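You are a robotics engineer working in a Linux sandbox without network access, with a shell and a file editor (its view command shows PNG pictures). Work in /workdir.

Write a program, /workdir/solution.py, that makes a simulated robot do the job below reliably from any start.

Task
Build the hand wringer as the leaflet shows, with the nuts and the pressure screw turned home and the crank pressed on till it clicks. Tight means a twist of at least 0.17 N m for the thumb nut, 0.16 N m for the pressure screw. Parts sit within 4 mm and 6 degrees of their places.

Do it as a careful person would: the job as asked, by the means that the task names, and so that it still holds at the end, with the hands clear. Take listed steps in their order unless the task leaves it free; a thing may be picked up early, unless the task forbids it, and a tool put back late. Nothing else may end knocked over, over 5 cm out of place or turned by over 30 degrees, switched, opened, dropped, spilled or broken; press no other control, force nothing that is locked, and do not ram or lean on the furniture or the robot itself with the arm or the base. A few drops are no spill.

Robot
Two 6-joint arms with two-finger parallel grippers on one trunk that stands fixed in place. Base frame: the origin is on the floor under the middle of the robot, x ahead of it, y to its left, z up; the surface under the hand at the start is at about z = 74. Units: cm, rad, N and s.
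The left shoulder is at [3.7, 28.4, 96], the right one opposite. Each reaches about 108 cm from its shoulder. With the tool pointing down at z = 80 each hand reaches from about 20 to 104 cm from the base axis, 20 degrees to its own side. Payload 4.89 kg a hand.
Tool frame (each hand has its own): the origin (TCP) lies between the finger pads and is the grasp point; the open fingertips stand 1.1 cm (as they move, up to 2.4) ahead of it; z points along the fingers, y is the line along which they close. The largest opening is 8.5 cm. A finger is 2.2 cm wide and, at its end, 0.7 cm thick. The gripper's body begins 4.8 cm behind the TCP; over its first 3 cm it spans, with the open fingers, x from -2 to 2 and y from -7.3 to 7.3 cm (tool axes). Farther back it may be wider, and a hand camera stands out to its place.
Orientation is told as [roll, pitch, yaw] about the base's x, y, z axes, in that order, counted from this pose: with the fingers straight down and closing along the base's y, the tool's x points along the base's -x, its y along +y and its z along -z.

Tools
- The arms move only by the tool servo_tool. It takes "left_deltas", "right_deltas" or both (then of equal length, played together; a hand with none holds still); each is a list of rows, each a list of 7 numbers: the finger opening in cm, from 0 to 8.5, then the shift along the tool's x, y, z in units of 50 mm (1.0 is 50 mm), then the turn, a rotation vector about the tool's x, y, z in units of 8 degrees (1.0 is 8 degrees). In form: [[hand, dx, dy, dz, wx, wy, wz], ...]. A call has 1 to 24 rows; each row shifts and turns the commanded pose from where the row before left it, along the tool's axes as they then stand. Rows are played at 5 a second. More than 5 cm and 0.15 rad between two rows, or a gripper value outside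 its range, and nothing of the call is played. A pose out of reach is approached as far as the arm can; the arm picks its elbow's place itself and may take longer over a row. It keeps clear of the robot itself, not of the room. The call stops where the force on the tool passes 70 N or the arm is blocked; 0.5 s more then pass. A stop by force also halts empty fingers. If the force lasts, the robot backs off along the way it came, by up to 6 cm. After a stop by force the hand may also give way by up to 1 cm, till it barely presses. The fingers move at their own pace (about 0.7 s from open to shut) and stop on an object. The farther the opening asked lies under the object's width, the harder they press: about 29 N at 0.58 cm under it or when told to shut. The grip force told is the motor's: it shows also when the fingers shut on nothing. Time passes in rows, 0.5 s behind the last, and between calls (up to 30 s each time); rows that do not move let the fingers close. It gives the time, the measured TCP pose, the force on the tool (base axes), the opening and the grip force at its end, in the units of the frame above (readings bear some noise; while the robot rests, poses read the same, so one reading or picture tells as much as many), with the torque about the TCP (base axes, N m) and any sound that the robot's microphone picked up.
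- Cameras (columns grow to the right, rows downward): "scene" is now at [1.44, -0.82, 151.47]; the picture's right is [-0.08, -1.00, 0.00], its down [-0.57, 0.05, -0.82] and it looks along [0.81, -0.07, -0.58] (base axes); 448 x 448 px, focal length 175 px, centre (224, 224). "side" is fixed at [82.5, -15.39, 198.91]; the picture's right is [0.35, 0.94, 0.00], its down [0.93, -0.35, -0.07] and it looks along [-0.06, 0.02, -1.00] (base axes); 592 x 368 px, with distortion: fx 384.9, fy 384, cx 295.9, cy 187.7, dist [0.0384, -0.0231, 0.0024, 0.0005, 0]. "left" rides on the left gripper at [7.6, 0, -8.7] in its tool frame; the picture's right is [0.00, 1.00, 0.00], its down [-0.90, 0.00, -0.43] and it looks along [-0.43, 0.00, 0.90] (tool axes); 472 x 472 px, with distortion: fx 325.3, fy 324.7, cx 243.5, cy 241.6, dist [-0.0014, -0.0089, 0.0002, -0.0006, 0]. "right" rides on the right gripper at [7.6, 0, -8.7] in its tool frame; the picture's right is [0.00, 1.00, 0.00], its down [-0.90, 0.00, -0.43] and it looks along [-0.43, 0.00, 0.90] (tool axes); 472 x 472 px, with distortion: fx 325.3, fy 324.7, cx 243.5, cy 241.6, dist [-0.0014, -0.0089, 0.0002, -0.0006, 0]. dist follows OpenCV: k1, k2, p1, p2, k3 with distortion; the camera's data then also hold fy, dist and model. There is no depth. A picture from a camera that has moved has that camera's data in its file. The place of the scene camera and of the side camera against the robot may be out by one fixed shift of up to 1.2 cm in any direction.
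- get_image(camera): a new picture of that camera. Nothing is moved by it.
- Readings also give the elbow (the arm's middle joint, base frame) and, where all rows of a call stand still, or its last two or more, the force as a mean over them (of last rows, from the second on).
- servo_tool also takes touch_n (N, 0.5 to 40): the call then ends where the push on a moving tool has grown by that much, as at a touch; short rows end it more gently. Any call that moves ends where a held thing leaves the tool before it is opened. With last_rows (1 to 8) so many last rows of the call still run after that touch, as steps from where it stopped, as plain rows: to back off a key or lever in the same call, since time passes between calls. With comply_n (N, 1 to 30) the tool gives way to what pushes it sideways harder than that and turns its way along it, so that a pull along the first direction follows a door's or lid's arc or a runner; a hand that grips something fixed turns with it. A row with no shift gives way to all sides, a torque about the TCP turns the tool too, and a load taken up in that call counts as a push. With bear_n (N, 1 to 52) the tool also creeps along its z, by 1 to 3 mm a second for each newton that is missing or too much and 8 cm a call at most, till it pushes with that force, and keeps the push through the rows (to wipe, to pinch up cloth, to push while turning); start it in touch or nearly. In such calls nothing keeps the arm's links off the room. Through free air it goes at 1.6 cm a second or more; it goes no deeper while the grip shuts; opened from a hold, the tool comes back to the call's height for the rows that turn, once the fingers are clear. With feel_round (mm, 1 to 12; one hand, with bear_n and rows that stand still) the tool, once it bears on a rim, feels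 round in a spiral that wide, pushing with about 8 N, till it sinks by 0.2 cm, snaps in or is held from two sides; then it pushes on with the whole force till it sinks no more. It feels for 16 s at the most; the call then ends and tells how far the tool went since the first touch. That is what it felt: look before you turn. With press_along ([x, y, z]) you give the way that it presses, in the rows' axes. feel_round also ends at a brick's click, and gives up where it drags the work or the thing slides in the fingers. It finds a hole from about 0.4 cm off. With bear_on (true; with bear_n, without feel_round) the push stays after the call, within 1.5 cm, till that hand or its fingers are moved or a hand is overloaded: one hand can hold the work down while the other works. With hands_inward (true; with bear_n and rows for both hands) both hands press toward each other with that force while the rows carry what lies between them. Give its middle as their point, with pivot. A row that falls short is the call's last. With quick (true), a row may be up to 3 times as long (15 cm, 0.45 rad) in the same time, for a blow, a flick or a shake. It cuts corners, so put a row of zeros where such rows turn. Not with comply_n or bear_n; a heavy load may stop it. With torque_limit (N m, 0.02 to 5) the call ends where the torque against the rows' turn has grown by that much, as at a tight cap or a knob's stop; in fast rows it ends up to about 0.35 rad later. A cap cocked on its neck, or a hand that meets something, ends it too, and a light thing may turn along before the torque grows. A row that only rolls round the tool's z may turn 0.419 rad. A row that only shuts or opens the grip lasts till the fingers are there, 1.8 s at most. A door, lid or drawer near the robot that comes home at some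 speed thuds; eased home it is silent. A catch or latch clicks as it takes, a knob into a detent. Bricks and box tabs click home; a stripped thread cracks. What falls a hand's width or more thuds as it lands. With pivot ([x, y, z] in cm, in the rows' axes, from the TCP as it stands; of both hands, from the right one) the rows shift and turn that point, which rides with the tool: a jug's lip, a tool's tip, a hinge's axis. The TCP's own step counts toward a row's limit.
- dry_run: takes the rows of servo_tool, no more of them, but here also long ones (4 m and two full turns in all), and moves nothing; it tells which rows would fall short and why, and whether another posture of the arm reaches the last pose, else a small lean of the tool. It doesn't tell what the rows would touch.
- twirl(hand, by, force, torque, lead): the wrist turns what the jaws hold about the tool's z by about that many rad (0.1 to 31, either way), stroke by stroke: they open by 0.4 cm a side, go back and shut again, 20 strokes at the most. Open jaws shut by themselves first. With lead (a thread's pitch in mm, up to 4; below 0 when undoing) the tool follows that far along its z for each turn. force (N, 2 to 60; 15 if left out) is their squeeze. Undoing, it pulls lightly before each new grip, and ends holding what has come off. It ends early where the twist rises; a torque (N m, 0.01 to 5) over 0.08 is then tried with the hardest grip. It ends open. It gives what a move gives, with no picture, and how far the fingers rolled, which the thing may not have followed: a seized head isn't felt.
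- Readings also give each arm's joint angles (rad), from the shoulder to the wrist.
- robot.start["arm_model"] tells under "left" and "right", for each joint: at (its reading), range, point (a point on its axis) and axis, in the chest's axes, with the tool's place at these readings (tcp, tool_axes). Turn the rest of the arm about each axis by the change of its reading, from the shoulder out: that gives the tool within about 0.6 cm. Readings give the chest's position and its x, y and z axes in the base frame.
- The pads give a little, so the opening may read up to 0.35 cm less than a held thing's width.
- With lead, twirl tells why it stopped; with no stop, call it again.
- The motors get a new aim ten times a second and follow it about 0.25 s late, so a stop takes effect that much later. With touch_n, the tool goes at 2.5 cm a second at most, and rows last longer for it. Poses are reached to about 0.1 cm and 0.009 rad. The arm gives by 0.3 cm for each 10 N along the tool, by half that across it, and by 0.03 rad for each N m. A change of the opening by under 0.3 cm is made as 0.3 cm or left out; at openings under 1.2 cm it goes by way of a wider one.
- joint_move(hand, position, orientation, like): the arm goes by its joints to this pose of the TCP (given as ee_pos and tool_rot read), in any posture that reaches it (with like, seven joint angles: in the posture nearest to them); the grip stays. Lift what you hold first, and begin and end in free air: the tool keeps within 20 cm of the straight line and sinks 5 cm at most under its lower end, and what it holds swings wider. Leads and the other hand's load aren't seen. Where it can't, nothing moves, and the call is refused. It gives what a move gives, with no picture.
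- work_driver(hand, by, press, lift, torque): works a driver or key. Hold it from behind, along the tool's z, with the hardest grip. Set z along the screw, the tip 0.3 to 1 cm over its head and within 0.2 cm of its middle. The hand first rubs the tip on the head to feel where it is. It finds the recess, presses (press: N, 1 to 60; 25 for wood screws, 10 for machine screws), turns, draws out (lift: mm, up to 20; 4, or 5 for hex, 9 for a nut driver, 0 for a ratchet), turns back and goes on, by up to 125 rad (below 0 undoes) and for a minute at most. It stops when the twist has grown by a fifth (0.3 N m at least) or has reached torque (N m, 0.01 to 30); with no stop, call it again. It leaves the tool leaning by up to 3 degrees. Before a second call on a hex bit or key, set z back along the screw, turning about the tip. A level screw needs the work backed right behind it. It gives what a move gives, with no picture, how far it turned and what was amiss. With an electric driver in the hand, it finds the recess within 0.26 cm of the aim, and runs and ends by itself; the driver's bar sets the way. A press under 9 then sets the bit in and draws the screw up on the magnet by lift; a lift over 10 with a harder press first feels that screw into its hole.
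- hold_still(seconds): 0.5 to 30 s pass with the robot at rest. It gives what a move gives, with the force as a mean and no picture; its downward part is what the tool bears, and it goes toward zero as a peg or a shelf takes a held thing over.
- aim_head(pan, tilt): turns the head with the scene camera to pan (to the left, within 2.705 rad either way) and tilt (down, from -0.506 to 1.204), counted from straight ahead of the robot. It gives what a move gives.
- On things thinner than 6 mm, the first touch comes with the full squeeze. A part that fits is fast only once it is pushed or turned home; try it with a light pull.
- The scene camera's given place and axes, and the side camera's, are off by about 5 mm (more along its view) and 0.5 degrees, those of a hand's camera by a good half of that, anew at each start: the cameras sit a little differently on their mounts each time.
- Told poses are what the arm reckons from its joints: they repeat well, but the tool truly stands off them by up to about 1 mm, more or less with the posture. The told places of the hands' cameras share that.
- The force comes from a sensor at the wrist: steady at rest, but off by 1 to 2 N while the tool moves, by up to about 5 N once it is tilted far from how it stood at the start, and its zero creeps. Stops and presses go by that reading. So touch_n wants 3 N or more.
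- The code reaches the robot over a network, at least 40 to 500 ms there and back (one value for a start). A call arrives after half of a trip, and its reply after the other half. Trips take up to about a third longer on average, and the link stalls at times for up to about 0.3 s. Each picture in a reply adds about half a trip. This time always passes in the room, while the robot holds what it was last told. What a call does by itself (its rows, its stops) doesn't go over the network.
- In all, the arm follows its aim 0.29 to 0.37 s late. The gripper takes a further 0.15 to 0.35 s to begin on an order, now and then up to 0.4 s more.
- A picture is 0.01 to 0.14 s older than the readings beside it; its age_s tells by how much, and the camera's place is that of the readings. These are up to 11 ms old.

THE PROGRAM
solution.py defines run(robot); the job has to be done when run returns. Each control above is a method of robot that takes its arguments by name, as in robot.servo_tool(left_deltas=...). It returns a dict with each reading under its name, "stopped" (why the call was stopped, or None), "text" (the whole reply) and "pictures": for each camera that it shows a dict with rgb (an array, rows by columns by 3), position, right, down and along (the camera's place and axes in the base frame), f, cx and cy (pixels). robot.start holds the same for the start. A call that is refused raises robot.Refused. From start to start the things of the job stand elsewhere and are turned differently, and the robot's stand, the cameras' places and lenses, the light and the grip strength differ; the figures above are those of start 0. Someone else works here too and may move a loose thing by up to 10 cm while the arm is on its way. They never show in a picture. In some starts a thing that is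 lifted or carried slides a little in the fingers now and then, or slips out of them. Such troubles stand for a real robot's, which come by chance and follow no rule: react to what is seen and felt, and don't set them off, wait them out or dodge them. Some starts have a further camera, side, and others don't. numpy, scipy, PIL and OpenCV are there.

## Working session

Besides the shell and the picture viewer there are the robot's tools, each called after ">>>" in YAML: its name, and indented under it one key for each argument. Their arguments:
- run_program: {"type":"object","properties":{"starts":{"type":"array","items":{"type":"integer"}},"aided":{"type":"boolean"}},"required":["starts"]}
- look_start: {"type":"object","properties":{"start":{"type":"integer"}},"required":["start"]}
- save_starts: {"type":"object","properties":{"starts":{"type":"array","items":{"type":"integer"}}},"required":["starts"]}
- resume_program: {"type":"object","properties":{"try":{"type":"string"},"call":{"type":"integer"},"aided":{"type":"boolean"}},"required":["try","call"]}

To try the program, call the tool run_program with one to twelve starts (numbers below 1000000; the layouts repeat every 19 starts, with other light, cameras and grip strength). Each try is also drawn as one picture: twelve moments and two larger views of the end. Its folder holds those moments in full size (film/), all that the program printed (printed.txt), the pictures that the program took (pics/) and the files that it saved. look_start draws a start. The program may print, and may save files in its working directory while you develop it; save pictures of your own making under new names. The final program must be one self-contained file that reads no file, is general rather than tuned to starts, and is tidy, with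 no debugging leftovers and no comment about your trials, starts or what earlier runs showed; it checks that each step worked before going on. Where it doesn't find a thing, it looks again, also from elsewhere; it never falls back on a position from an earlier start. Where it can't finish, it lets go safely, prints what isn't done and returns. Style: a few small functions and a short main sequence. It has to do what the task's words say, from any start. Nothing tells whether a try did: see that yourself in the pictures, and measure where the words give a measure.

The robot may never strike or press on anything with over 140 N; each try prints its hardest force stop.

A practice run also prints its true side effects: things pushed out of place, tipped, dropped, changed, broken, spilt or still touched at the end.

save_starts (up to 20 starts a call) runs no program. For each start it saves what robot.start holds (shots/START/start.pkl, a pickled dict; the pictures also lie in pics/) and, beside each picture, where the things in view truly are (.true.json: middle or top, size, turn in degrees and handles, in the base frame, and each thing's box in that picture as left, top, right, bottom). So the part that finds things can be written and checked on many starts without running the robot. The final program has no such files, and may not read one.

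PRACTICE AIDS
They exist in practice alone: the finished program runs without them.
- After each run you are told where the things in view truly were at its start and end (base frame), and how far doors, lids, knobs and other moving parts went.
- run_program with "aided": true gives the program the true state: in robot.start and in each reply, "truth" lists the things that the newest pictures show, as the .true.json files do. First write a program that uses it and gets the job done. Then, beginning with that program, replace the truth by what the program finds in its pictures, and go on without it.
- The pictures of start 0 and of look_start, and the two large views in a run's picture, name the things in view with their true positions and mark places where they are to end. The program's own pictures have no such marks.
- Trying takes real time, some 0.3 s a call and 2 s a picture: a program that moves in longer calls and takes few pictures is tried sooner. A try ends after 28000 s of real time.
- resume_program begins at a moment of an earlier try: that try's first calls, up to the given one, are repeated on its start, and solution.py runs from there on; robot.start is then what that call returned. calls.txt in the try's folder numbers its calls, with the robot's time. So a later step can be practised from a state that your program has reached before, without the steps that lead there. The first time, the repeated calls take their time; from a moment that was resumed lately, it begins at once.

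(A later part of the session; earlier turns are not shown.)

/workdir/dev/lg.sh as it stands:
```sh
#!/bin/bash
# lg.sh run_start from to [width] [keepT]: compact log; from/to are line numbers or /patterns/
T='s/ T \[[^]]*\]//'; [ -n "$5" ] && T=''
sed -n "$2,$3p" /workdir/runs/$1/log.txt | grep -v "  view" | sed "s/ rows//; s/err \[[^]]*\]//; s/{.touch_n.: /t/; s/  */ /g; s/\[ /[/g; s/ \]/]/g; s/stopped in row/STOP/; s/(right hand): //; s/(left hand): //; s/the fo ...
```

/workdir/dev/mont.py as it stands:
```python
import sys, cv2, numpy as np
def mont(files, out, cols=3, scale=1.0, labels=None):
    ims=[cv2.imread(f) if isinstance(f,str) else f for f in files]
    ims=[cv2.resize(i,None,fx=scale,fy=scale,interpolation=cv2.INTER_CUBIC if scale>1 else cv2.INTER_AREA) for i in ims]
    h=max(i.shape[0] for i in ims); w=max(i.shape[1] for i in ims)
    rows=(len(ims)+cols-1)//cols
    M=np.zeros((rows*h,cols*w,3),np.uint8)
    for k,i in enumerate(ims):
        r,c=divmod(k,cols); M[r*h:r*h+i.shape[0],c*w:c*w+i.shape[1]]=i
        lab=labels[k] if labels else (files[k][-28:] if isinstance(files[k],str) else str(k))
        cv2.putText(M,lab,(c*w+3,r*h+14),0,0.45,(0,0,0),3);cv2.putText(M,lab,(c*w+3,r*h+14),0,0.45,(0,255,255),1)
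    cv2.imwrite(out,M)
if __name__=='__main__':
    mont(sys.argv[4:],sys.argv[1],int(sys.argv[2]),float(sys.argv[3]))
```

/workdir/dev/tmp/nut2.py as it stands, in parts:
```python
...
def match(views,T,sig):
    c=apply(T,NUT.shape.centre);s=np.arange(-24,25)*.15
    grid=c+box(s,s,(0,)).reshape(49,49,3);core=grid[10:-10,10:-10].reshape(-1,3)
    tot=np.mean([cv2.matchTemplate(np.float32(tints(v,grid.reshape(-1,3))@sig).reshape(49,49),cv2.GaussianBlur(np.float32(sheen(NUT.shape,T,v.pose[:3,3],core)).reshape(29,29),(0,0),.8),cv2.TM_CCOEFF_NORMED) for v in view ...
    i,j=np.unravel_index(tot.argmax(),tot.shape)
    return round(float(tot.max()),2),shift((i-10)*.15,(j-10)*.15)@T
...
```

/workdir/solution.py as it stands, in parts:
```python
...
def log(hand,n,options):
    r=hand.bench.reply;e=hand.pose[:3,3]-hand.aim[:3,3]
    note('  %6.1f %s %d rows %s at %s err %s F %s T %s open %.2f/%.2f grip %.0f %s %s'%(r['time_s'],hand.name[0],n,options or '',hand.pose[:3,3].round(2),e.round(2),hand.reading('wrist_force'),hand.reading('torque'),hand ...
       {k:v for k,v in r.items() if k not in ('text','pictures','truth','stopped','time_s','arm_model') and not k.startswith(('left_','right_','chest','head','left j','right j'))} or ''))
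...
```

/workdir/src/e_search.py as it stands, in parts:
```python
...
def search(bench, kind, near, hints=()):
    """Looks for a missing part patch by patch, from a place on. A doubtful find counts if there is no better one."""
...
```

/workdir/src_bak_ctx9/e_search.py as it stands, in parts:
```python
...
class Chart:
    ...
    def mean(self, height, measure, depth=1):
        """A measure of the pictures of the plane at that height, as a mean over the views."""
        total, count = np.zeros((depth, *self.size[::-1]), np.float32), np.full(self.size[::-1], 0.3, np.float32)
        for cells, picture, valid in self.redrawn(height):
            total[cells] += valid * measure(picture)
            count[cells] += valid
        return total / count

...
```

```bash
cd /workdir; grep -n "=====\|TROUBLE\|TEST" runs/035_start53/log.txt | cut -c1-200 | sed -n 1,40p; n=$(grep -n "===== 15" runs/035_start53/log.txt | cut -d: -f1); dev/lg.sh 035_start53 $n $((n+50)) 330; cat src/a_geometry.py | sed -n 60,187p
```

```text
1:===== 0 checking the cameras cpu 1
21:===== 1 finding the parts cpu 2
120:===== 2 finding the frame's front cpu 40
125:===== 3 setting the frame within reach cpu 40
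128:===== 4 drip pan cpu 40
139:TEST drop drip pan [ 64.04 -44.23  85.47] [-180.    -0.   162.5]
141:TROUBLE the drip pan slipped out of the fingers 197.0
186:===== 5 bronze bearing cpu 80
269:===== 6 bronze bearing cpu 82
370:===== 7 drive roller cpu 85
398:===== 8 middle bearing cpu 86
406:TROUBLE the middle bearing isn't where it was 549.4
504:===== 9 middle bearing cpu 110
597:===== 10 top roller cpu 112
632:===== 11 top bearing cpu 114
704:===== 12 top bearing cpu 116
795:===== 13 leaf spring cpu 119
825:===== 14 thrust cup cpu 120
854:===== 15 bridge cpu 124
887:TROUBLE the bridge slipped out of the fingers 1165.7
1002:TROUBLE a bridge is nowhere to be seen 1636.3
1129:TROUBLE a bridge is nowhere to be seen 2159.9
1251:TROUBLE a bridge is nowhere to be seen 2676.8
1387:TROUBLE a bridge is nowhere to be seen 3230.9
1504:TROUBLE a bridge is nowhere to be seen 3735.2
1626:TROUBLE a bridge is nowhere to be seen 4251.8
1767:TROUBLE a bridge is nowhere to be seen 4818.2
1916:TROUBLE a bridge is nowhere to be seen 5415.4
2063:TROUBLE a bridge is nowhere to be seen 6017.4
===== 15 bridge cpu 124
carry bridge right -0.6 [0. 0. 1.1] [84.35 -15.65 96.12] [179.8 34.2 -92.9]
 1127.4 r 24 at [72.84 22.89 89.1] F [0.2 0.3 -0.3] open 5.08/5.00 grip 0 
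sight bridge [-0.101 -0.28 0.031 -0. -0.001 0.] 0.63 156 [73.75 22.57 73.94] [-0.000e+00 1.000e-01 1.764e+02] ends 0.61 78
 1133.6 r 19 t6} at [72.96 22.58 79.78] F [-0.2 0.2 0.3] open 5.08/5.00 grip 0 
sight bridge [0.207 0.048 0.007 -0. 0. -0.003] 0.52 188 [73.96 22.62 73.95] [0.000e+00 1.000e-01 1.762e+02] ends 0.64 98
 1137.1 r 6 t6} at [73.11 22.65 76.85] F [-0.1 0.1 0.5] open 5.08/5.00 grip 0 
 1139.0 r 3 at [73.09 22.65 76.82] F [1.1 0.9 0.2] open 3.60/2.60 grip 36 
 1140.6 r 4 at [73.08 22.61 80.79] F [-0.2 0.2 -6.7] open 3.60/2.60 grip 36 
 1143.0 r 8 at [76.16 12.37 83.78] F [0.3 0.3 -6.7] open 3.60/2.60 grip 36 
 1148.7 r 24 at [82.78 -10.08 105.01] F [-0.8 -0.5 -7.] open 3.60/2.60 grip 36 
 1151.3 r 9 at [84.46 -15.75 100.88] F [-0.8 -0.4 -6.5] open 3.60/2.60 grip 36 
held bridge ([0.02, -0.02, -0.24, -0.0, 0.0, -0.0], (0.72)) ([0.03, -0.02, -0.26, -0.0, 0.0, -0.0], (0.71)) 
sight frame [-0.229 0.088 0.057 0. 0. 0.002] 0.35 58 [84.08 -14.77 74.14] [-0.2 -0.1 -92.7] ends 0.25 33
 1154.1 r 2 at [84.08 -15.39 99.35] F [-0.4 -0.5 -6.5] open 3.60/2.60 grip 36 
 1156.0 r 10 t4} at [84.17 -15.41 98.29] F [-0.2 -0.7 -7.5] open 3.60/2.60 grip 35 STOP 7 touch
 1157.2 r 2 at [84.15 -15.4 97.96] F [0.8 -0.4 -6.] open 3.60/2.60 grip 35 
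 press 1.93 [1. 0.3 1.5]
 1158.4 r 2 at [84.07 -15.4 97.61] F [0. 1. -5.9] open 3.60/2.60 grip 36 
 press 1.58 [0.2 1.7 1.6]
 1159.5 r 2 at [84.1 -15.45 97.33] F [-0.7 0.7 -4.5] open 3.60/2.60 grip 36 
 press 1.3 [-0.5 1.4 3.]
 1160.7 r 2 at [84.1 -15.45 97.31] F [-1.1 -0.1 0.7] open 3.60/2.60 grip 36 
 press 1.28 [-0.9 0.6 8.2]
 1161.8 r 2 at [84.09 -15.46 97.3] F [-2.2 0.2 8.1] open 3.60/2.60 grip 36 
 press 1.27 [-2. 0.9 15.6]
 1162.8 r 1 at [84.05 -15.44 97.3] F [2.2 2.4 -3.5] open 3.60/2.60 grip 36 
brought bridge 0 1.27
 1164.2 r 3 at [84.25 -15.61 98.62] F [6.8 -3.1 -19.1] open 3.60/2.60 grip 36 
 1165.7 r 2 at [84.11 -15.5 100.83] F [-0.2 -0.2 0.1] open 2.56/2.60 grip 0 STOP 2 the held thing left the tool; the commanded 
TROUBLE the bridge slipped out of the fingers 1165.7
 1168.7 r 11 at [71.99 -1.14 107.22] F [1.1 0.6 0.3] open 8.51/8.50 grip 0 
 1174.0 r 15 at [91.33 -3.92 107.15] F [-0.4 0.4 -0.5] open 8.51/8.50 grip 0 
 1177.7 r 7 at [92.86 -24.13 107.19] F [0.4 0.6 -0.1] open 8.51/8.50 grip 0 
 1181.5 r 8 at [71.95 -23.14 107.13] F [0.6 0.9 0.5] open 8.51/8.50 grip 0 
search [84. -15.] unclear: []
guesses bridge [((0.26), '[82.89 -15.44 79.14] [89.5 -1.7 -92.8]'), ((0.19), '[79.27 -18.49 80.01] [-170.8 12.5 -89.9]'), ((0.16), '[79.89 -11.17 78.12] [-28.4 3.6 93.2]'), ((0.16), '[79.41 -12.71 77.91] [173.6 -11.5 -86.1]'), ((0.15), '[79.93 -5.56 78.56] [165.2 9.8 86.8]'), ((0.12), '[86.46 -10.65 79.22] [101.2 6.3 90.8]'), ((
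 1214.9 r 6 at [58.64 -16.46 107.22] F [0.6 0.2 0.4] open 8.51/8.50 grip 0 
 1218.8 r 8 at [80.64 -16.37 107.03] F [0.6 1. 0.1] open 8.51/8.50 grip 0 
 1222.7 r 8 at [82.23 -38.21 107.13] F [0.7 1.1 0.2] open 8.51/8.50 grip 0 
 1226.6 r 8 at [60.09 -38.16 107.18] F [1.2 0.5 0.5] open 8.51/8.50 grip 0 
    """The distance and the angle between two poses."""
    return np.linalg.norm(A[:3, 3] - B[:3, 3]), np.linalg.norm(turn_of(inv(A) @ B))


# ---------------------------------------------------------------- shapes

def box(xs, ys, zs):
    return np.array(list(itertools.product(xs, ys, zs)), float)


def prism(axis, span, outline):
    """An outline in the two other axes, drawn out along an axis (0, 1 or 2)."""
    return np.array([np.insert(np.array(p, float), axis, s) for s in span for p in outline])


def lathe(axis, profile, centre=(0, 0), sides=24):
    """A round piece about an axis from (radius, height) pairs."""
    a = np.arange(sides) * 2 * PI / sides
    circle = np.c_[np.cos(a), np.sin(a)]
    return np.vstack([prism(axis, [h], r * circle + centre) for r, h in profile])


def mirrored(pieces, *axes):
    for axis in axes:
        pieces = pieces + [p * (1 - 2 * np.eye(3)[axis]) for p in pieces]
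    return pieces


class Shape:
    """A rigid thing: convex pieces, flat rings drawn on them (holes, rims) and points along all edges.

    An edge is sharp where the cosine between its faces is under `crease`; the others show only in outline.
    On a `shiny` thing the faces that mirror the table hardly stand out from it.
    """

    def __init__(self, pieces, rings=(), step=0.25, crease=0.9, shiny=False):
        self.corners, self.shiny = np.vstack(list(pieces) + list(rings)), shiny
        self.low, self.high = self.corners.min(0), self.corners.max(0)
        self.centre = (self.low + self.high) / 2
        self.radius = np.linalg.norm(self.corners - self.centre, axis=1).max()
        self.planes, edges, first = [], [], 0
        for piece in pieces:
            hull = ConvexHull(piece)
            self.planes.append(np.unique(hull.equations.round(5), axis=0))
            for f, g in ((f, g) for f, near in enumerate(hull.neighbors) for g in near if f < g):
                n, m = hull.equations[[f, g], :3]
                if n @ m < 0.9995:
                    edges.append((*(np.intersect1d(*hull.simplices[[f, g]]) + first), n, m, n @ m < crease, False))
            first += len(piece)
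        for ring in rings:
            n = unit(np.cross(ring[1] - ring[0], ring[2] - ring[0]))
            edges += [(first + k, first + (k + 1) % len(ring), n, -n, True, True) for k in range(len(ring))]
            first += len(ring)
        self.all_planes, self.firsts = np.vstack(self.planes), np.cumsum([0, *map(len, self.planes[:-1])])
        self.sample_edges(*map(np.array, zip(*edges)), step)
        inner = np.random.default_rng(0).uniform(self.low, self.high, (1000, 3))
        self.inner = inner[self.depth(inner) > 0.05][:60]
        probes = np.vstack([self.corners, self.points, self.inner[:20]])
        self.probes = probes[np.unique(np.round(probes / 0.5), axis=0, return_index=True)[1]]

    def sample_edges(self, i, j, n, m, sharp, drawn, step):
        run = self.corners[j] - self.corners[i]
        length = np.linalg.norm(run, axis=1)
        count = np.ceil(length / step).astype(int)
        e = np.repeat(np.arange(len(i)), count)
        t = np.concatenate([(np.arange(c) + 0.5) / c for c in count])
        points, along = self.corners[i[e]] + t[:, None] * run[e], unit(run)[e]
        side = np.cross(along, n[e])
        angles = np.arange(16) * PI / 8 + 0.1
        filled = sum(self.depth(points + 0.02 * (np.cos(a) * n[e] + np.sin(a) * side)) > 0 for a in angles)
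        own = np.arccos(np.clip(np.sum(n[e] * m[e], 1), -1, 1)) < 0.46
        keep = drawn[e] | ((filled < 15) & (own | ~np.isin(filled, (8, 9))))
        e = e[keep]
        self.points, self.along, self.faces = points[keep], along[keep], np.array([n[e], m[e]])
        self.sharp, self.drawn, self.length = sharp[e], drawn[e], (length / count)[e]
        self.ends, self.t = (i[e], j[e]), t[keep]  # dev

    def resting(self, turn):
        """The pose of the shape, turned by a rotation vector, as it lies on the plane z = 0 over the origin."""
        T = pose(turn=turn)
        return shift(*-apply(T, self.centre)[:2], -apply(T, self.corners)[:, 2].min()) @ T

    def depth(self, points):
        """How far points lie inside (below zero: about how far outside)."""
        outside = self.all_planes[:, :3] @ points.T + self.all_planes[:, 3:]
        return -np.maximum.reduceat(outside, self.firsts).min(0)

    def distance(self, points, within):
        """About how far the nearest of the points is from the shape, if that is less than `within`."""
        near = np.all((points > self.low - within) & (points < self.high + within), axis=1)
        return min(within, -self.depth(points[near]).max()) if near.any() else within

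    def hit(self, eye, rays, slack=0.0):
        """How far rays from the eye go till they meet the shape, and the normals of the faces that they meet."""
        lengths, normals = np.full(len(rays), np.inf), np.zeros_like(rays)
        for p in self.planes:
            slope = rays @ p[:, :3].T
            t = -(p[:, :3] @ eye + p[:, 3] + slack) / np.where(np.abs(slope) < 1e-9, 1e-9, slope)
            entries, leave = np.where(slope < 0, t, 0), np.where(slope >= 0, t, 1e9).min(1)
            first = entries.max(1) < np.minimum(leave, lengths)
            lengths[first], normals[first] = entries[first].max(1), p[entries[first].argmax(1), :3]
        return lengths, normals

    def hides(self, eye, points, slack=0.04):
        """Which points are hidden from the eye by this shape (all in its own axes)."""
        rays = points - eye
        reach = np.linalg.norm(rays, axis=1)
        rays = rays / reach[:, None]
        hidden = np.zeros(len(points), bool)
        near = np.flatnonzero(np.linalg.norm(np.cross(rays, self.centre - eye), axis=1) < self.radius)
        if len(near):
            hidden[near] = self.hit(eye, rays[near], slack)[0] < reach[near]
        return hidden

    def facing(self, eye):
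        """The edge points that would show from the eye if nothing stood in the way."""
        a, b = np.sum(self.faces * (eye - self.points), axis=2) > 0
        return np.flatnonzero((a != b) | (self.sharp & a))


def clearance(these, those, within=3.0):
    """The least distance between two lists of (shape, pose), if that is less than `within`."""
    for (a, A), (b, B) in itertools.product(these, those):
        between = inv(B) @ A
        if np.linalg.norm(apply(between, a.centre) - b.centre) < a.radius + b.radius + within:
            within = b.distance(apply(between, a.probes), within)
            within = a.distance(apply(inv(between), b.probes), within)
    return within
```

```bash
cd /workdir; cat src/c_vision.py; sed -n 1,203p src/b_parts.py
```

```text
# ---------------------------------------------------------------- pictures and edge fitting

def camera_pose(picture):
    T = shift(*picture["position"])
    T[:3, :3] = Rotation.from_matrix(np.array([picture[k] for k in ("right", "down", "along")]).T).as_matrix()
    return T


class View:
    """A picture, the pose of its camera, and the shapes of the hand that took it."""

    def __init__(self, picture, camera, blockers=()):
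        self.rgb = np.ascontiguousarray(picture["rgb"], np.uint8)
        self.focal = np.array([picture["f"], picture.get("fy", picture["f"])])
        self.middle = np.array([picture["cx"], picture["cy"]])
        self.dist = np.array(picture.get("dist", np.zeros(5)), float)
        self.pose, self.blockers = camera, list(blockers)

    def project(self, points):
        k1, k2, p1, p2, k3 = self.dist
        points = apply(inv(self.pose), points)
        depth = np.maximum(points[..., 2], 1e-3)
        x, y = np.clip(points[..., 0] / depth, -2, 2), np.clip(points[..., 1] / depth, -2, 2)
        r = x * x + y * y
        u = x * k + 2 * p1 * x * y + p2 * (r + 2 * x * x)
        v = y * k + 2 * p2 * x * y + p1 * (r + 2 * y * y)
        return np.stack([u, v], -1) * self.focal + self.middle

    def holds(self, uv, border=4):
        return np.all((uv > border) & (uv < np.array(self.rgb.shape[1::-1]) - 1 - border), axis=-1)

    def clear(self, points, others=()):
        """Which points are in the picture and hidden neither by the hand nor by the others."""
        free = self.holds(self.project(points))
        for things, slack in ((self.blockers, -0.05), (others, 0.04)):
            for shape, T in things:
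                back = inv(T)
                free[free] = ~shape.hides(apply(back, self.pose[:3, 3]), apply(back, points[free]), slack)
        return free

    def edges(self, shape, T, others=()):
        """The indices of the shape's edge points that show in this picture."""
        front = shape.facing(apply(inv(T), self.pose[:3, 3]))
        return front[self.clear(apply(T, shape.points[front]), [(shape, T), *others])]

    @functools.lru_cache(maxsize=8)
    def slopes(self):
        smooth = cv2.GaussianBlur(np.float32(self.rgb), (0, 0), 0.6)
        return [cv2.Scharr(smooth, -1, *d) / 32 for d in ((1, 0), (0, 1))]

    def profiles(self, uv, normals, steps):
        """At steps along each normal: the colour slope across the edge, and how clear an edge that is (0 to 1)."""
        places = (uv[:, None] + steps[:, None] * normals[:, None]).astype(np.float32)
        gx, gy = (cv2.remap(g, places, None, cv2.INTER_CUBIC) for g in self.slopes())
        nx, ny = normals[:, 0, None, None], normals[:, 1, None, None]
        across = np.linalg.norm(gx * nx + gy * ny, axis=2)
        clearness = np.clip(across - np.linalg.norm(gy * nx - gx * ny, axis=2) - 1.2, 0, None)
        return across, clearness / (clearness + 6)


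DULL = 0.3


class Outline:
    """The edges of a shape as one picture should show them."""

    def __init__(self, view, shape, T, seen):
        self.view, self.points = view, apply(T, shape.points[seen])
        self.uv = view.project(self.points)
        run = (view.project(self.points + 0.01 * shape.along[seen] @ T[:3, :3].T) - self.uv) / 0.01
        self.normals, self.lengthwise = unit(run[:, ::-1] * (1, -1)), np.abs(shape.along[seen, 0]) > 0.8
        self.weights = np.minimum(np.linalg.norm(run, axis=1) * shape.length[seen], 6) / 6
        if shape.shiny:
            rays, faces = unit(self.points - view.pose[:3, 3]), shape.faces[:, seen] @ T[:3, :3].T
            slant = np.sum(faces * rays, axis=2)
            self.weights *= np.where(np.any((slant < 0) & (rays[:, 2] > 2 * slant * faces[..., 2]), axis=0), 1, DULL)

    def levers(self, axes):
        """How far each edge moves in the picture per shift and turn of the shape in these axes."""
        moves = [(self.view.project(self.points + 0.01 * a) - self.uv) / 0.01 for a in axes[:3, :3].T]
        slide = np.stack([np.sum(m * self.normals, 1) for m in moves], 1)
        return np.hstack([slide, np.cross(apply(inv(axes), self.points), slide)])

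    def ridges(self, reach):
        """Steps along the normals, the clearness of the edges that peak there, and their exact offsets."""
        steps = np.arange(-reach - 0.5, reach + 0.6, 0.5)
        across, clearness = self.view.profiles(self.uv, self.normals, steps)
        left, mid, right = across[:, :-2], across[:, 1:-1], across[:, 2:]
        fine = np.clip(0.25 * (right - left) / np.maximum(2 * mid - left - right, 1e-6), -0.25, 0.25)
        return clearness[:, 1:-1] * ((mid >= left) & (mid > right)), steps[1:-1] + fine

    def nearest(self, reach):
        """For each point the offset of the likeliest true edge, and that edge's clearness."""
        clearness, offsets = self.ridges(reach)
        best = np.arange(len(offsets)), np.argmax(clearness * np.exp(-0.5 * (offsets / reach) ** 2), axis=1)
        return offsets[best], clearness[best]


SAMPLES = np.random.default_rng(0).normal(size=(3000, 6))


def rough_steps(outlines, axes, spread, count):
    """The few shifts and turns within the spread that lay the outlines best onto edges."""
    levers = np.vstack([o.levers(axes) for o in outlines])
    weights = np.concatenate([o.weights for o in outlines])
    swing = np.sqrt(np.average(np.square(levers) @ np.square(spread), weights=weights))
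    reach = int(np.clip(3 * swing, 4, 40))
    ridges = np.vstack([o.ridges(reach)[0] for o in outlines]).astype(np.float32)
    some = slice(None, None, 1 + len(weights) // 400)
    levers, weights, ridges = levers[some], weights[some] / weights[some].sum(), ridges[some]

    def merits(steps, blur):
        soft = cv2.GaussianBlur(cv2.dilate(ridges, np.ones((1, 1 + 2 * int(blur)))), (0, 1), blur, sigmaY=0.01)
        at = np.clip(np.round(2 * (steps @ levers.T + reach)).astype(int), 0, soft.shape[1] - 1)
        return soft[np.arange(len(soft)), at] @ weights * np.exp(-0.01 * np.sum(np.square(steps / spread), 1))

    steps = 1.2 * SAMPLES * spread
    steps = steps[np.argsort(-merits(steps, max(2.0, 0.4 * swing)))[:4 * count]]
    for scale in 0.3, 0.15, 0.07:
        tries = steps[:, None] + scale * SAMPLES[:150] * spread
        found = merits(tries.reshape(-1, 6), max(1.5, scale * swing)).reshape(len(steps), -1)
        steps = tries[np.arange(len(steps)), found.argmax(1)]
    chosen = []
    for step in steps[np.argsort(-found.max(1))]:
        if all(np.sqrt(np.square(levers @ (step - other)) @ weights) > 1.2 for other in chosen):
            chosen.append(step)
    return chosen[:count]


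class Fit:
    """Moves a shape till its edges lie on those in the pictures.

    `sights` are (view, shape) pairs, `T` is where the shape should be, and `spread` tells how far it may be
    from there, as a shift and a turn in `axes`. Gives `pose`, `evidence` (edge length), `score` (0 to 1) and
    `end_score`, which leaves out the edges that would fit just as well with the thing shifted along its length.
    """

    def __init__(self, sights, T, axes, spread, others=(), tries=3):
        self.start, self.axes, self.spread, self.others = T, axes, np.maximum(spread, 1e-5), others
        self.pose, self.score, self.end_score, self.evidence, self.step = T, 0.0, 0.0, 0.0, np.zeros(6)
        self.sights = self.in_sight(sights, T)
        if not self.sights:
            return
        steps = rough_steps(self.outlines(self.step), axes, self.spread, tries)
        self.step = max((self.refine(step, (2.5, 2, 1.5)) for step in steps), key=self.merit)
        self.sights = self.in_sight(sights, self.moved(self.step))
        if self.sights:
            self.step = self.refine(self.step, (2, 1.5, 1.5))
            self.pose = self.moved(self.step)
            outlines = self.outlines(self.step)
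            (self.score, self.evidence), (share, length) = agreement(outlines), agreement(outlines, 0)
            self.end_score = share if length > 6 else self.score
            self.end_length = length  # dev

    def in_sight(self, sights, T):
        seen = [(view, shape, view.edges(shape, T, self.others)) for view, shape in sights]
        return [(view, shape, edges) for view, shape, edges in seen if np.count_nonzero(shape.length[edges]) >= 12]

    def moved(self, step):
        return self.axes @ pose(step[:3], step[3:]) @ inv(self.axes) @ self.start

    def outlines(self, step):
        return [Outline(view, shape, self.moved(step), seen) for view, shape, seen in self.sights]

    def merit(self, step):
        return agreement(self.outlines(step))[0] * np.exp(-0.01 * np.sum(np.square(step / self.spread)))

    def refine(self, step, reaches):
        for reach in reaches:
            matrix, pull = np.diag(self.spread ** -2), -step / self.spread ** 2
            for outline in self.outlines(step):
                offsets, clearness = outline.nearest(reach)
                weights = 3 * outline.weights * clearness / (1 + (offsets / (0.4 * reach)) ** 2) ** 2
                levers = outline.levers(self.axes)
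                matrix, pull = matrix + levers.T * weights @ levers, pull + levers.T @ (weights * offsets)
            step = step + np.linalg.solve(matrix, pull)
        return step


def agreement(outlines, lengthwise=1):
    """The share of the outlines that lies on clear edges, and their length. Edges along x may be left out."""
    hits = length = 0.0
    for outline in outlines:
        weights = outline.weights * np.where(outline.lengthwise, lengthwise, 1)
        offsets, clearness = outline.nearest(1.5)
        hits, length = hits + weights @ (clearness * np.exp(-0.5 * (offsets / 0.7) ** 2)), length + weights.sum()
    return hits / max(length, 1e-6), length


# ---------------------------------------------------------------- the shapes of the parts and of the hand
# A part's axes are the frame's once it is fitted: x toward the crank, y to the back, z up.

def ring(axis, radius, height, centre=(0, 0)):
    return lathe(axis, [(radius, height)], centre)


def frame_shape():
    post = np.vstack([box((10.2, 12.2), (1.55, 3.35), (1.45, 18.78)), box((10.4, 12.0), (1.75, 3.15), (19.18,))])
    stud = lathe(2, [(0.29, 19.18), (0.29, 21.8)], (11.2, 2.45), 12)
    bracket = prism(0, (10.6, 11.8), [(3.35, 8.25), (8.3, 8.25), (8.3, 7.47), (3.35, 4.2)])
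    gusset = prism(0, (10.6, 11.8), [(3.35, 1.45), (6.57, 1.45), (3.35, 6.9)])
    pin = lathe(2, [(0.33, 8.25), (0.33, 9.46)], (11.2, 6.2), 12)
    sill = box((10.2, 12.2), (-1.55, 1.55), (1.45, 6.9))
    side_rib = prism(0, (-6.05, 6.05), [(2.9, 1.45), (3.29, 1.45), (3.29, 2.07)])
    end_rib = prism(1, (-1.78, 1.78), [(8.6, 1.45), (9.24, 1.45), (9.24, 2.07)])
    base = [box((-13.5, 13.5), (-7, 7), (0.42, 1.45)), box((-8, 8), (-2, 2), (0, 0.42))]
    return Shape(base + mirrored([post, stud, bracket, gusset, pin], 0, 1)
                 + mirrored([sill, end_rib], 0) + mirrored([side_rib], 1))


def bearing_shape(height, groove_over, groove_under):
    low, high = 0.6 * groove_under, height - 0.6 * groove_over
    cheek = [(1.5, 0), (1.5, height), (0.63 + 0.3 * groove_over, height), (0.63, high + 0.17 * groove_over),
             (0.63, low - 0.2 * groove_under), (0.63 + 0.3 * groove_under, 0)]
    return Shape([box((-1.46, 1.46), (-0.63, 0.63), (low, high))] + mirrored([prism(0, (-1.46, 1.46), cheek)], 1)
                 + mirrored([box((1.05, 1.46), (1.5, 2.1), (0, height))], 0, 1), step=0.15)


def pan_shape():
    def rim(a, b, r, z):
        turns = [(k * PI / 2 + t, k) for k in range(4) for t in np.linspace(0, PI / 2, 5)]
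        return np.array([((a - r) * (1, -1, -1, 1)[k] + r * np.cos(t), (b - r) * (1, 1, -1, -1)[k] + r * np.sin(t), z)
                         for t, k in turns])
    return Shape([np.vstack([rim(8.5, 2.8, 0.55, 1.8), rim(8.38, 2.69, 0.55, 0)])], [rim(8.22, 2.52, 0.35, 1.8)])


def roller_shape(crank_end):
    return Shape([lathe(0, [(1.75, -8), (1.9, -7.85), (1.9, 7.85), (1.75, 8)]), lathe(0, [(0.83, -9.6), (0.83, 9.6)]),
                  lathe(0, [(0.55, -13.1), (0.55, crank_end)])])


def leaflet_shape():
    card = prism(0, (-21.1, 21.1), [(-9.4, 0), (-7.4, 0), (6.0, 27.5)])
    return Shape([card, box((-21.1, 21.1), (-9.3, 9.6), (0, 0.1))], step=0.5)


def cradle_shape():
    saddle = [box((5.0, 6.6), ys, (0, top)) for ys, top in (((0, 6.3), 0.77), ((0, 1.4), 2.7), ((5.2, 6.3), 2.7))]
    return Shape(mirrored(mirrored(saddle, 0) + [box((-7.2, 7.2), (2.35, 3.15), (0, 0.7))], 1), step=0.5)


def spring_shape():
    back = [(0, 2.6), (2.2, 2.6), (5.0, 2.27), (7.46, 1.68), (9.6, 1.0), (13.13, 1.0)]
    leaf = [prism(1, (-1.3, 1.3), [a, b, (b[0], b[1] - 0.48), (a[0], a[1] - 0.48)]) for a, b in zip(back, back[1:])]
    hook = prism(1, (-1.3, 1.3), [(13.13, 1.0), (13.38, 0.7), (13.38, 0), (13.15, 0), (13.1, 0.52)])
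    return Shape(mirrored(leaf + [hook], 0) + [lathe(2, [(0.3, 2.6), (0.3, 3.2)], sides=12)])


def bridge_shape():
    arm = prism(1, (-1.4, 1.4), [(0, 0), (0, 1.85), (9.8, 1.2), (9.8, 0)])
    return Shape(mirrored([box((9.8, 12.6), (-3.6, 3.6), (0, 1.2)), arm], 0) + [lathe(2, [(1.8, 0), (1.8, 2.0)])],
                 mirrored([ring(2, 0.44, 1.2, (11.2, 2.45))], 0, 1) + [ring(2, 0.69, 2.0)])


def board_shape():
    return Shape([box((-12.4, 12.4), (-2.2, 2.2), (0, 1.1))], mirrored([ring(2, 0.57, 1.1, (11.2, 0))], 0))


def nut_shape():
    return Shape([lathe(2, [(1.22, 0.4), (1.22, 1.5)]), lathe(2, [(0.97, 0), (0.97, 0.4)])],
                 [ring(2, 0.3, 1.5), ring(2, 0.36, 0)], 0.15, shiny=True)


def screw_shape():
    bar = np.vstack([box((-x, x), (-y, y), (5.22 - z, 5.22 + z))
                     for x, y, z in ((2.53, 0.23, 0.52), (2.3, 0.46, 0.52), (2.3, 0.23, 0.75))])
    return Shape([bar, lathe(2, [(0.88, 4.02), (0.88, 5.78)]),
                  lathe(2, [(0.3, 0), (0.46, 0.3), (0.46, 4.02)], sides=16)], step=0.15, crease=0.4)


def crank_shape():
    handle = lathe(0, [(0.85, 0.5), (1.09, 1.45), (1.09, 4.65), (0.64, 5.5)], (0, -6))
    return Shape([lathe(0, [(1.05, -1.7), (1.05, 0.5)]), box((-0.5, 0.5), (-0.6, 0.6), (-6, 0)),
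                  lathe(0, [(0.89, -0.5), (0.89, 0.5)], (0, -6)), handle], [ring(0, 0.77, -1.7)], 0.15)


def knuckle(opening):
    """The y and z of a finger's knuckle in the tool's axes."""
    out = opening / 2 - 0.57
    return 1.32 + out, np.sqrt(5.749 ** 2 - out ** 2) - 7.75


def fingertip(opening):
    """How far the fingertips stand ahead of the TCP."""
    return knuckle(opening)[1] + 4.45


@functools.lru_cache(maxsize=None)
def hand_shape(opening, camera=True):
    y, z = knuckle(opening)
    pad = box((-1.1, 1.1), (opening / 2, opening / 2 + 0.8), (z + 0.7, z + 4.45))
    finger = prism(0, (-1.35, 1.35), [(y - 0.6, z - 0.5), (y - 0.55, z + 0.7), (y, z + 3.2), (y + 0.55, z + 3.0),
                                      (y + 2.4, z - 0.3), (y + 2.3, z - 1.2)])
    links = prism(0, (-1.95, 1.95), [(0.7, -7.8), (y - 0.6, z + 0.2), (y, z + 0.6), (y + 0.6, z + 0.2),
                                     (y + 2.4, z - 0.6), (6.8, -6.4), (6.8, -9.2), (3, -9.2)])
    body = [box((-3, 3), (-3.9, 3.9), (-9, -6.4)), lathe(2, [(5.7, -14.5), (5.7, -8.2)], sides=12),
            lathe(2, [(4.3, -20), (4.3, -14.5)], sides=8)]
    return Shape(mirrored([pad, finger, links], 1) + body + camera * [box((3, 9.6), (-2.2, 2.2), (-12.5, -7.7))],
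                 step=0.5)


def pads_shape(opening):
    """Just those edges of the two pads that the hand's camera sees sharply."""
    y, z = opening / 2, knuckle(opening)[1] + 0.7
    pads = Shape(mirrored([box((-1.1, 1.1), (y + 0.15, y + 0.66), (z, z + 3.41)),
                           box((-1.1, 1.1), (y, y + 0.15), (z, z + 3.76))], 1), step=0.1)
    side, ahead = np.abs(pads.points[:, 1]) - y, pads.points[:, 2] - z
    strip = (side > 0.14) & (pads.points[:, 0] > 1.09) & (ahead < 3.42)
    far_edge = (side < 0.01) & (pads.points[:, 0] < -1.09) & (ahead > 0.1) & (ahead < 3.1)
    tip = (side < 0.01) & (np.abs(pads.points[:, 0]) < 0.55) & (ahead > 3.7)
    pads.length = pads.length * (strip | far_edge | tip)
    return pads


UPRIGHT, ON_SIDE, ON_END, OVERTURNED = 0 * X, PI / 2 * X, PI / 2 * Y, PI * X


class Kind:
    """A kind of thing.

    `colour` is how it looks on a table top of the colour WOOD. `rests` are the ways it may lie; it is laid out in
    one of the first `usual` of them, raised by `lift`. `pinches` are the ways to hold it, the best first, each as a
    point, the line along which the pads close, and the width there. `alike` are the turns after which it fits its
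    seat as before.
    """

    def __init__(self, name, shape, count, colour, pinches=(), alike=(), rests=(UPRIGHT,), usual=1, lift=0.0):
        self.name, self.shape, self.count, self.colour = name, shape, count, colour
        self.pinches, self.alike, self.rests = pinches, alike, [shape.resting(turn) for turn in rests]
        self.usual_rests = [shift(z=lift) @ rest for rest in self.rests[:usual]]


def turns(axis, count):
    return [spin(axis, 2 * PI * k / count) for k in range(count)]


def pinches(points, axis, width):
    return [(np.array(point, float), axis, width) for point in points]


def along(xs, z, width):
    return pinches([(x, 0, z) for x in xs], Y, width)


def all_round(z, width):
    return [(z * Z, turn[:3, 0], width) for turn in turns(Z, 12)[:6]]


def bearing(name, colour, height, grooves, grip_at):
    return Kind(name, bearing_shape(height, *grooves), 2, colour,
                pinches([(0, 0, grip_at)], X, 2.92) + pinches([(0, 0, height / 2)], Y, 4.2), HALF_TURNS,
                (UPRIGHT, ON_SIDE, ON_END, OVERTURNED)[:4 - all(grooves)])


WOOD, BASE_TOP = (225, 170, 110), 1.45
HALF_TURNS, ANY_TURN, ROLLS = turns(Z, 2), turns(Z, 12), [spin(X, 0.2 * k) for k in range(-3, 4)]
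ANY_WAY, BAR_DOWN = (UPRIGHT, ON_SIDE, OVERTURNED), (spin(Z, 0.17), spin(Z, -0.17))
FRAME = Kind("frame", frame_shape(), 1, (74, 97, 75), pinches(box((-11.2, 11.2), (-6.4, 6.4), (7.5,)), X, 1.2))
TABLE_TOP = Shape([box((-36, 36), (-66, 66), (-3, 0))], step=1.0)
LEAFLET = Kind("leaflet", leaflet_shape(), 1, (196, 177, 151))
STAND = Kind("screw stand", Shape([lathe(2, [(2.4, 0), (2.4, 2.38)])], [ring(2, 0.61, 2.38)]), 1, (193, 142, 91))
CRADLE = Kind("roller cradle", cradle_shape(), 1, WOOD)
PAN = Kind("drip pan", pan_shape(), 1, (231, 214, 191), along((0, -2, 2, -6, 6), 1.65, 5.55), HALF_TURNS, ANY_WAY)
BRONZE = bearing("bronze bearing", (185, 134, 48), 1.8, (True, False), 1.2)
MIDDLE = bearing("middle bearing", (219, 173, 118), 3.8, (True, True), 2.8)
TOP = bearing("top bearing", (90, 80, 72), 2.2, (False, True), 1.8)
DRIVE_ROLLER = Kind("drive roller", roller_shape(15.6), 1, (171, 161, 150), along((0.3, -0.7, 1.3), -0.3, 3.8), ROLLS,
                    lift=0.77)
TOP_ROLLER = Kind("top roller", roller_shape(13.1), 1, (245, 224, 190), along((0, -1, 1), -0.3, 3.8),
                  [a @ b for a in HALF_TURNS for b in ROLLS], lift=0.77)
SPRING = Kind("leaf spring", spring_shape(), 1, (74, 68, 67),
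              along((0, -1.7, 1.7, -3.4, 3.4), 2.0, 2.6) + pinches([(-1.6, 0, 2.36), (1.6, 0, 2.36)], Z, 0.48),
              HALF_TURNS, ANY_WAY)
CUP = Kind("thrust cup", Shape([lathe(2, [(1.19, 0), (1.19, 1.38)])], [ring(2, 0.58, 0)], 0.15), 1, (198, 150, 60),
           all_round(1.05, 2.38), ANY_TURN, ANY_WAY)
BRIDGE = Kind("bridge", bridge_shape(), 1, (102, 130, 102), along((0,), 1.1, 3.6) + along((-3.2, 3.2), 1.0, 2.8),
              HALF_TURNS, ANY_WAY)
NUT = Kind("thumb nut", nut_shape(), 4, (209, 191, 175), all_round(1.1, 2.44), ANY_TURN, ANY_WAY)
SCREW = Kind("pressure screw", screw_shape(), 1, (82, 72, 64),
             [(z * Z, roll[:3, 0], 0.9) for z in (2.6, 2.0) for roll in BAR_DOWN] + pinches([(0, 0, 5.4)], Y, 1.76)
             + pinches([(-2.1, 0, 5.21), (2.1, 0, 5.21)], Z, 1.48), ANY_TURN,
             [turn_of(pose(turn=ON_SIDE) @ roll) for roll in BAR_DOWN] + [UPRIGHT], 3)
BOARD = Kind("feed board", board_shape(), 2, (252, 212, 156), along((0, -3, 3, -9, 9), 0.95, 4.4), HALF_TURNS)
CRANK = Kind("crank", crank_shape(), 1, (164, 146, 100),
             pinches([(0, 0, -3.3), (0, 0, -2.6)], X, 1.0) + pinches([(2.6, 0, -6)], Z, 2.18),
             [spin(X, 0.2 * k) for k in range(-8, 9)], (ON_SIDE, -ON_SIDE, 0.2 * Y - ON_END), 2)
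CRANK_HANDLE = np.array([3.6, 0, -6]), Y, 2.18
WORK_ROOM = Shape([box((-15, 25), (-9.5, 9.5), (1.2, 20))], step=1.0)
BRASS = BRONZE, CUP
PARTS = [PAN, BRONZE, DRIVE_ROLLER, MIDDLE, TOP_ROLLER, TOP, SPRING, CUP, BRIDGE, NUT, SCREW, BOARD, CRANK]
```

```bash
cd /workdir; n=$(grep -n "===== 15" runs/035_start53/log.txt | cut -d: -f1); sed -n "$n,$((n+48))p" runs/035_start53/log.txt | grep -n "view" | cut -c1-100; cat dev/tmp/sv.py; cat dev/tmp/ff.py | head -50
```

```text
4:  view 118 right tool-vs-reading [ 0.072  0.008 -0.03 ] [ 0.0003  0.0007 -0.0007]
7:  view 119 right tool-vs-reading [ 0.047  0.007 -0.033] [ 0.0011  0.0009 -0.0015]
15:  view 120 right tool-vs-reading [ 0.054  0.014 -0.049] [ 0.0018 -0.     -0.0012]
36:  view 121 right tool-vs-reading [-0.061 -0.003 -0.006] [ 0.0008  0.0003 -0.001 ]
38:  view 122 right tool-vs-reading [-0.069  0.04  -0.034] [ 0.001  -0.0001 -0.0007]
40:  view 123 right tool-vs-reading [-0.054  0.024 -0.014] [ 0.0004  0.0001 -0.0003]
42:  view 124 right tool-vs-reading [-0.048  0.035 -0.02 ] [-0.0002  0.0001 -0.0007]
46:  view 125 right tool-vs-reading [-0.057 -0.009 -0.024] [ 0.0012  0.0001 -0.0015]
48:  view 126 right tool-vs-reading [-0.066  0.012 -0.004] [ 0.0006  0.0008 -0.0015]
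"sv.py out run n n n: montage of views (rotated)"
import sys,pickle,cv2,numpy as np
sys.path.insert(0,'/workdir/dev')
from mont import mont
ims=[]
for a in sys.argv[2:]:
    if not a.isdigit(): run=a;continue
    d=pickle.load(open('/workdir/runs/%s/views/%03d.pk'%(run,int(a)),'rb'))
    im=cv2.rotate(d['rgb'][:,:,::-1].copy(),cv2.ROTATE_180);cv2.putText(im,a,(5,20),0,.6,(255,255,255),2);ims.append(im)
n=min(3,len(ims));ims+=[ims[0]*0]*(-len(ims)%n)
cv2.imwrite(sys.argv[1],np.vstack([np.hstack(ims[k:k+n]) for k in range(0,len(ims),n)]))
exec(open('/workdir/dev/lib.py').read())
import types
def offline(run,state):
    R=types.SimpleNamespace(start=pickle.load(open('/workdir/shots/0/start.pkl','rb')))
    return restore(R,'/workdir/runs/%s/state_%d.pk'%(run,state))
if __name__=='__main__':
  b=offline('029_start10',12)
  for ns in (187,188),(189,190):
    views=[load_view('/workdir/runs/029_start10/views/%03d.pk'%n,b) for n in ns]
    T=b.frame.pose
    for sp in [0.6, 0.6, 0.03, 0.001, 0.001, 0.03],STEADY:
        for vs in views,views[:1],views[1:]:
            f=Fit([(v,FRAME.shape) for v in vs],T,T,sp,b.obstacles(b.frame),5);print(round(f.score,2),round(f.evidence),f.step.round(3))
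```

```bash
cd /workdir; python3 dev/tmp/sv.py /tmp/a.png 035_start53 119 120 121 122 123 124; ls runs/035_start53; ls runs/035_start53/film | head -20
```

```text
calls.txt
film
film.png
log.txt
over
pics
printed.txt
solution.py
state_1.pk
state_10.pk
state_11.pk
state_12.pk
state_13.pk
state_14.pk
state_15.pk
state_2.pk
state_3.pk
state_4.pk
state_5.pk
state_6.pk
state_7.pk
state_8.pk
state_9.pk
views
00_0s.png
01_75s.png
02_280s.png
03_544s.png
04_938s.png
05_1427s.png
06_2036s.png
07_3107s.png
08_3663s.png
09_4305s.png
10_5358s.png
11_6055s.png
```

View /tmp/a.png

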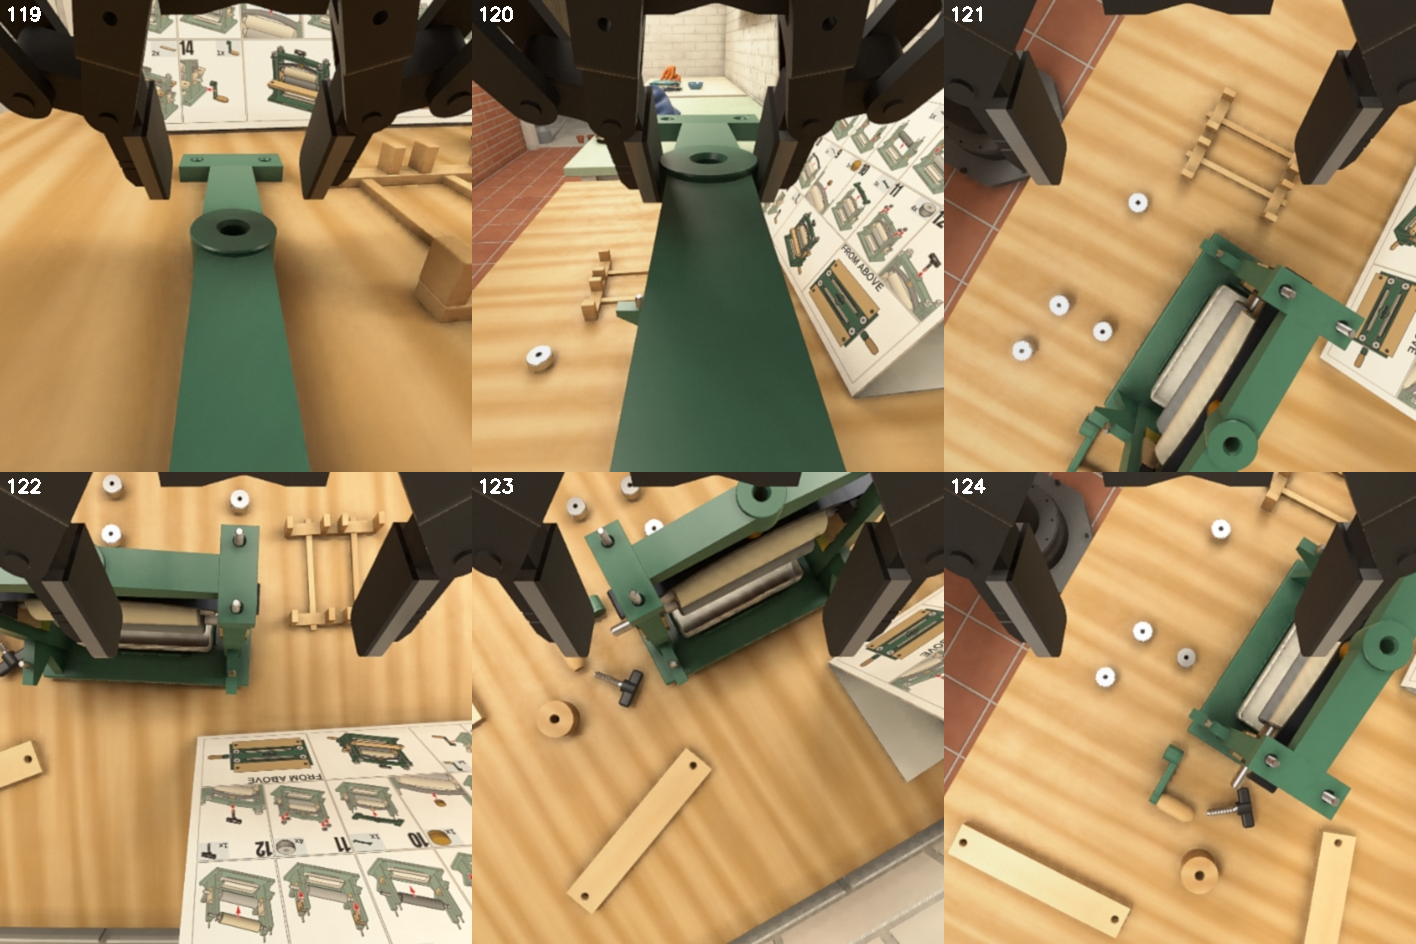

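```bash
cd /workdir; cat > dev/tmp/lu.py <<'E'
import re,glob,sys,collections
rows=collections.defaultdict(list)
for f in sorted(glob.glob('/workdir/runs/03[1-9]_*/log.txt')):
    L=open(f).read().split('\n');carry=None;fr=None
    for l in L:
        if l.startswith('carry'): carry=l
        if l.startswith('sight frame'): fr=l
        if l.startswith('brought'):
            m=re.match(r'brought (.*) (\S+) (\S+)$',l);name=m.group(1)
            s=re.match(r'sight frame \[(.*?)\] (\S+) (\S+)',fr)
            step=[float(x) for x in s.group(1).split()]
            lean=re.search(r'(left|right) (\S+)',carry).group(2)
            rows[name].append((f.split('/')[-2],float(m.group(2)),float(m.group(3)),float(lean),float(s.group(2)),int(s.group(3)),step[:3]))
import numpy as np
for n,r in rows.items():
    ev=np.array([x[5] for x in r]);bad=[x for x in r if x[2]>0.35]
    print(n,len(r),'evidence pct',np.percentile(ev,[0,10,50]).round(),'rms step',np.sqrt(np.mean(np.square([x[6] for x in r]),0)).round(2),'fails',len(bad))
    for x in bad: print('    ',x)
for x in sorted(rows['bridge'],key=lambda x:x[5])[:25]: print(x)
E
python3 dev/tmp/lu.py
```

```text
drip pan 31 evidence pct [152. 190. 211.] rms step [0.11 0.09 0.14] fails 0
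bronze bearing 64 evidence pct [273. 395. 432.] rms step [0.09 0.07 0.06] fails 0
drive roller 32 evidence pct [258. 295. 335.] rms step [0.07 0.09 0.05] fails 0
middle bearing 63 evidence pct [203. 351. 388.] rms step [0.08 0.06 0.05] fails 0
top roller 31 evidence pct [154. 208. 357.] rms step [0.1  0.07 0.04] fails 0
top bearing 60 evidence pct [232. 329. 363.] rms step [0.07 0.06 0.08] fails 0
leaf spring 29 evidence pct [ 84. 159. 211.] rms step [0.08 0.07 0.08] fails 0
thrust cup 29 evidence pct [300. 398. 531.] rms step [0.07 0.07 0.07] fails 1
     ('032_start33', 0.0, 0.37, -0.2, 0.47, 483, [-0.106, -0.014, 0.071])
bridge 29 evidence pct [  0.   0. 335.] rms step [0.06 0.06 0.04] fails 2
     ('032_start37', 0.0, 0.73, 0.0, 0.52, 385, [0.078, -0.039, -0.06])
     ('035_start53', 0.0, 1.27, -0.6, 0.35, 58, [-0.229, 0.088, 0.057])
thumb nut 105 evidence pct [196. 204. 273.] rms step [0.04 0.05 0.08] fails 0
pressure screw 25 evidence pct [25. 30. 74.] rms step [0.08 0.07 0.05] fails 0
feed board 51 evidence pct [ 0. 21. 39.] rms step [0.05 0.1  0.03] fails 1
     ('032_start37', 0.0, 0.48, 0.0, 0.4, 60, [0.02, -0.109, 0.07])
('032_start19', 0.0, 0.05, -0.8, 0.0, 0, [0.0, 0.0, 0.0])
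('032_start33', 0.0, 0.01, -0.8, 0.0, 0, [0.0, 0.0, 0.0])
('035_start52', 0.0, 0.01, -0.8, 0.0, 0, [0.0, 0.0, 0.0])
('035_start57', 0.0, 0.08, -0.8, 0.0, 0, [0.0, 0.0, 0.0])
('035_start55', 0.0, 0.06, -0.6, 0.64, 21, [0.002, 0.116, -0.075])
('032_start36', 0.0, -0.02, -0.6, 0.49, 37, [-0.069, 0.016, -0.011])
('035_start53', 0.0, 1.27, -0.6, 0.35, 58, [-0.229, 0.088, 0.057])
('034_start41', 0.0, 0.06, -0.4, 0.61, 132, [-0.01, -0.012, -0.057])
('035_start54', 0.0, 0.02, -0.4, 0.51, 134, [0.005, -0.034, 0.025])
('034_start42', 0.0, 0.04, -0.4, 0.52, 156, [0.041, -0.031, -0.058])
('032_start35', 0.0, 0.15, -0.4, 0.57, 160, [0.075, -0.105, -0.106])
('034_start49', 0.0, 0.06, -0.2, 0.56, 248, [-0.055, 0.0, -0.085])
('032_start30', 0.0, 0.08, -0.2, 0.59, 251, [0.096, 0.117, -0.065])
('032_start25', 0.0, 0.04, 0.0, 0.55, 332, [-0.026, -0.019, -0.006])
('034_start43', 0.0, 0.02, 0.0, 0.49, 335, [0.091, 0.037, -0.026])
('034_start46', 0.0, 0.08, 0.0, 0.51, 343, [-0.025, -0.027, -0.035])
('035_start58', 0.0, 0.04, 0.0, 0.51, 351, [0.037, 0.132, -0.034])
('035_start62', 0.0, 0.03, 0.0, 0.54, 353, [0.018, 0.036, -0.002])
('032_start21', 0.0, 0.05, 0.0, 0.53, 354, [0.038, -0.0, -0.031])
('034_start39', 0.0, 0.02, 0.0, 0.5, 354, [0.005, 0.089, 0.031])
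('034_start45', 0.0, 0.06, 0.0, 0.46, 355, [0.029, 0.123, -0.047])
('034_start44', 0.0, 0.08, 0.0, 0.53, 356, [-0.039, 0.007, -0.032])
('035_start56', 0.0, 0.1, 0.0, 0.5, 356, [0.131, 0.124, 0.033])
('032_start27', 0.0, 0.06, 0.0, 0.56, 358, [-0.077, -0.007, 0.005])
('034_start47', 0.0, 0.04, 0.0, 0.52, 364, [0.025, -0.056, -0.007])
```

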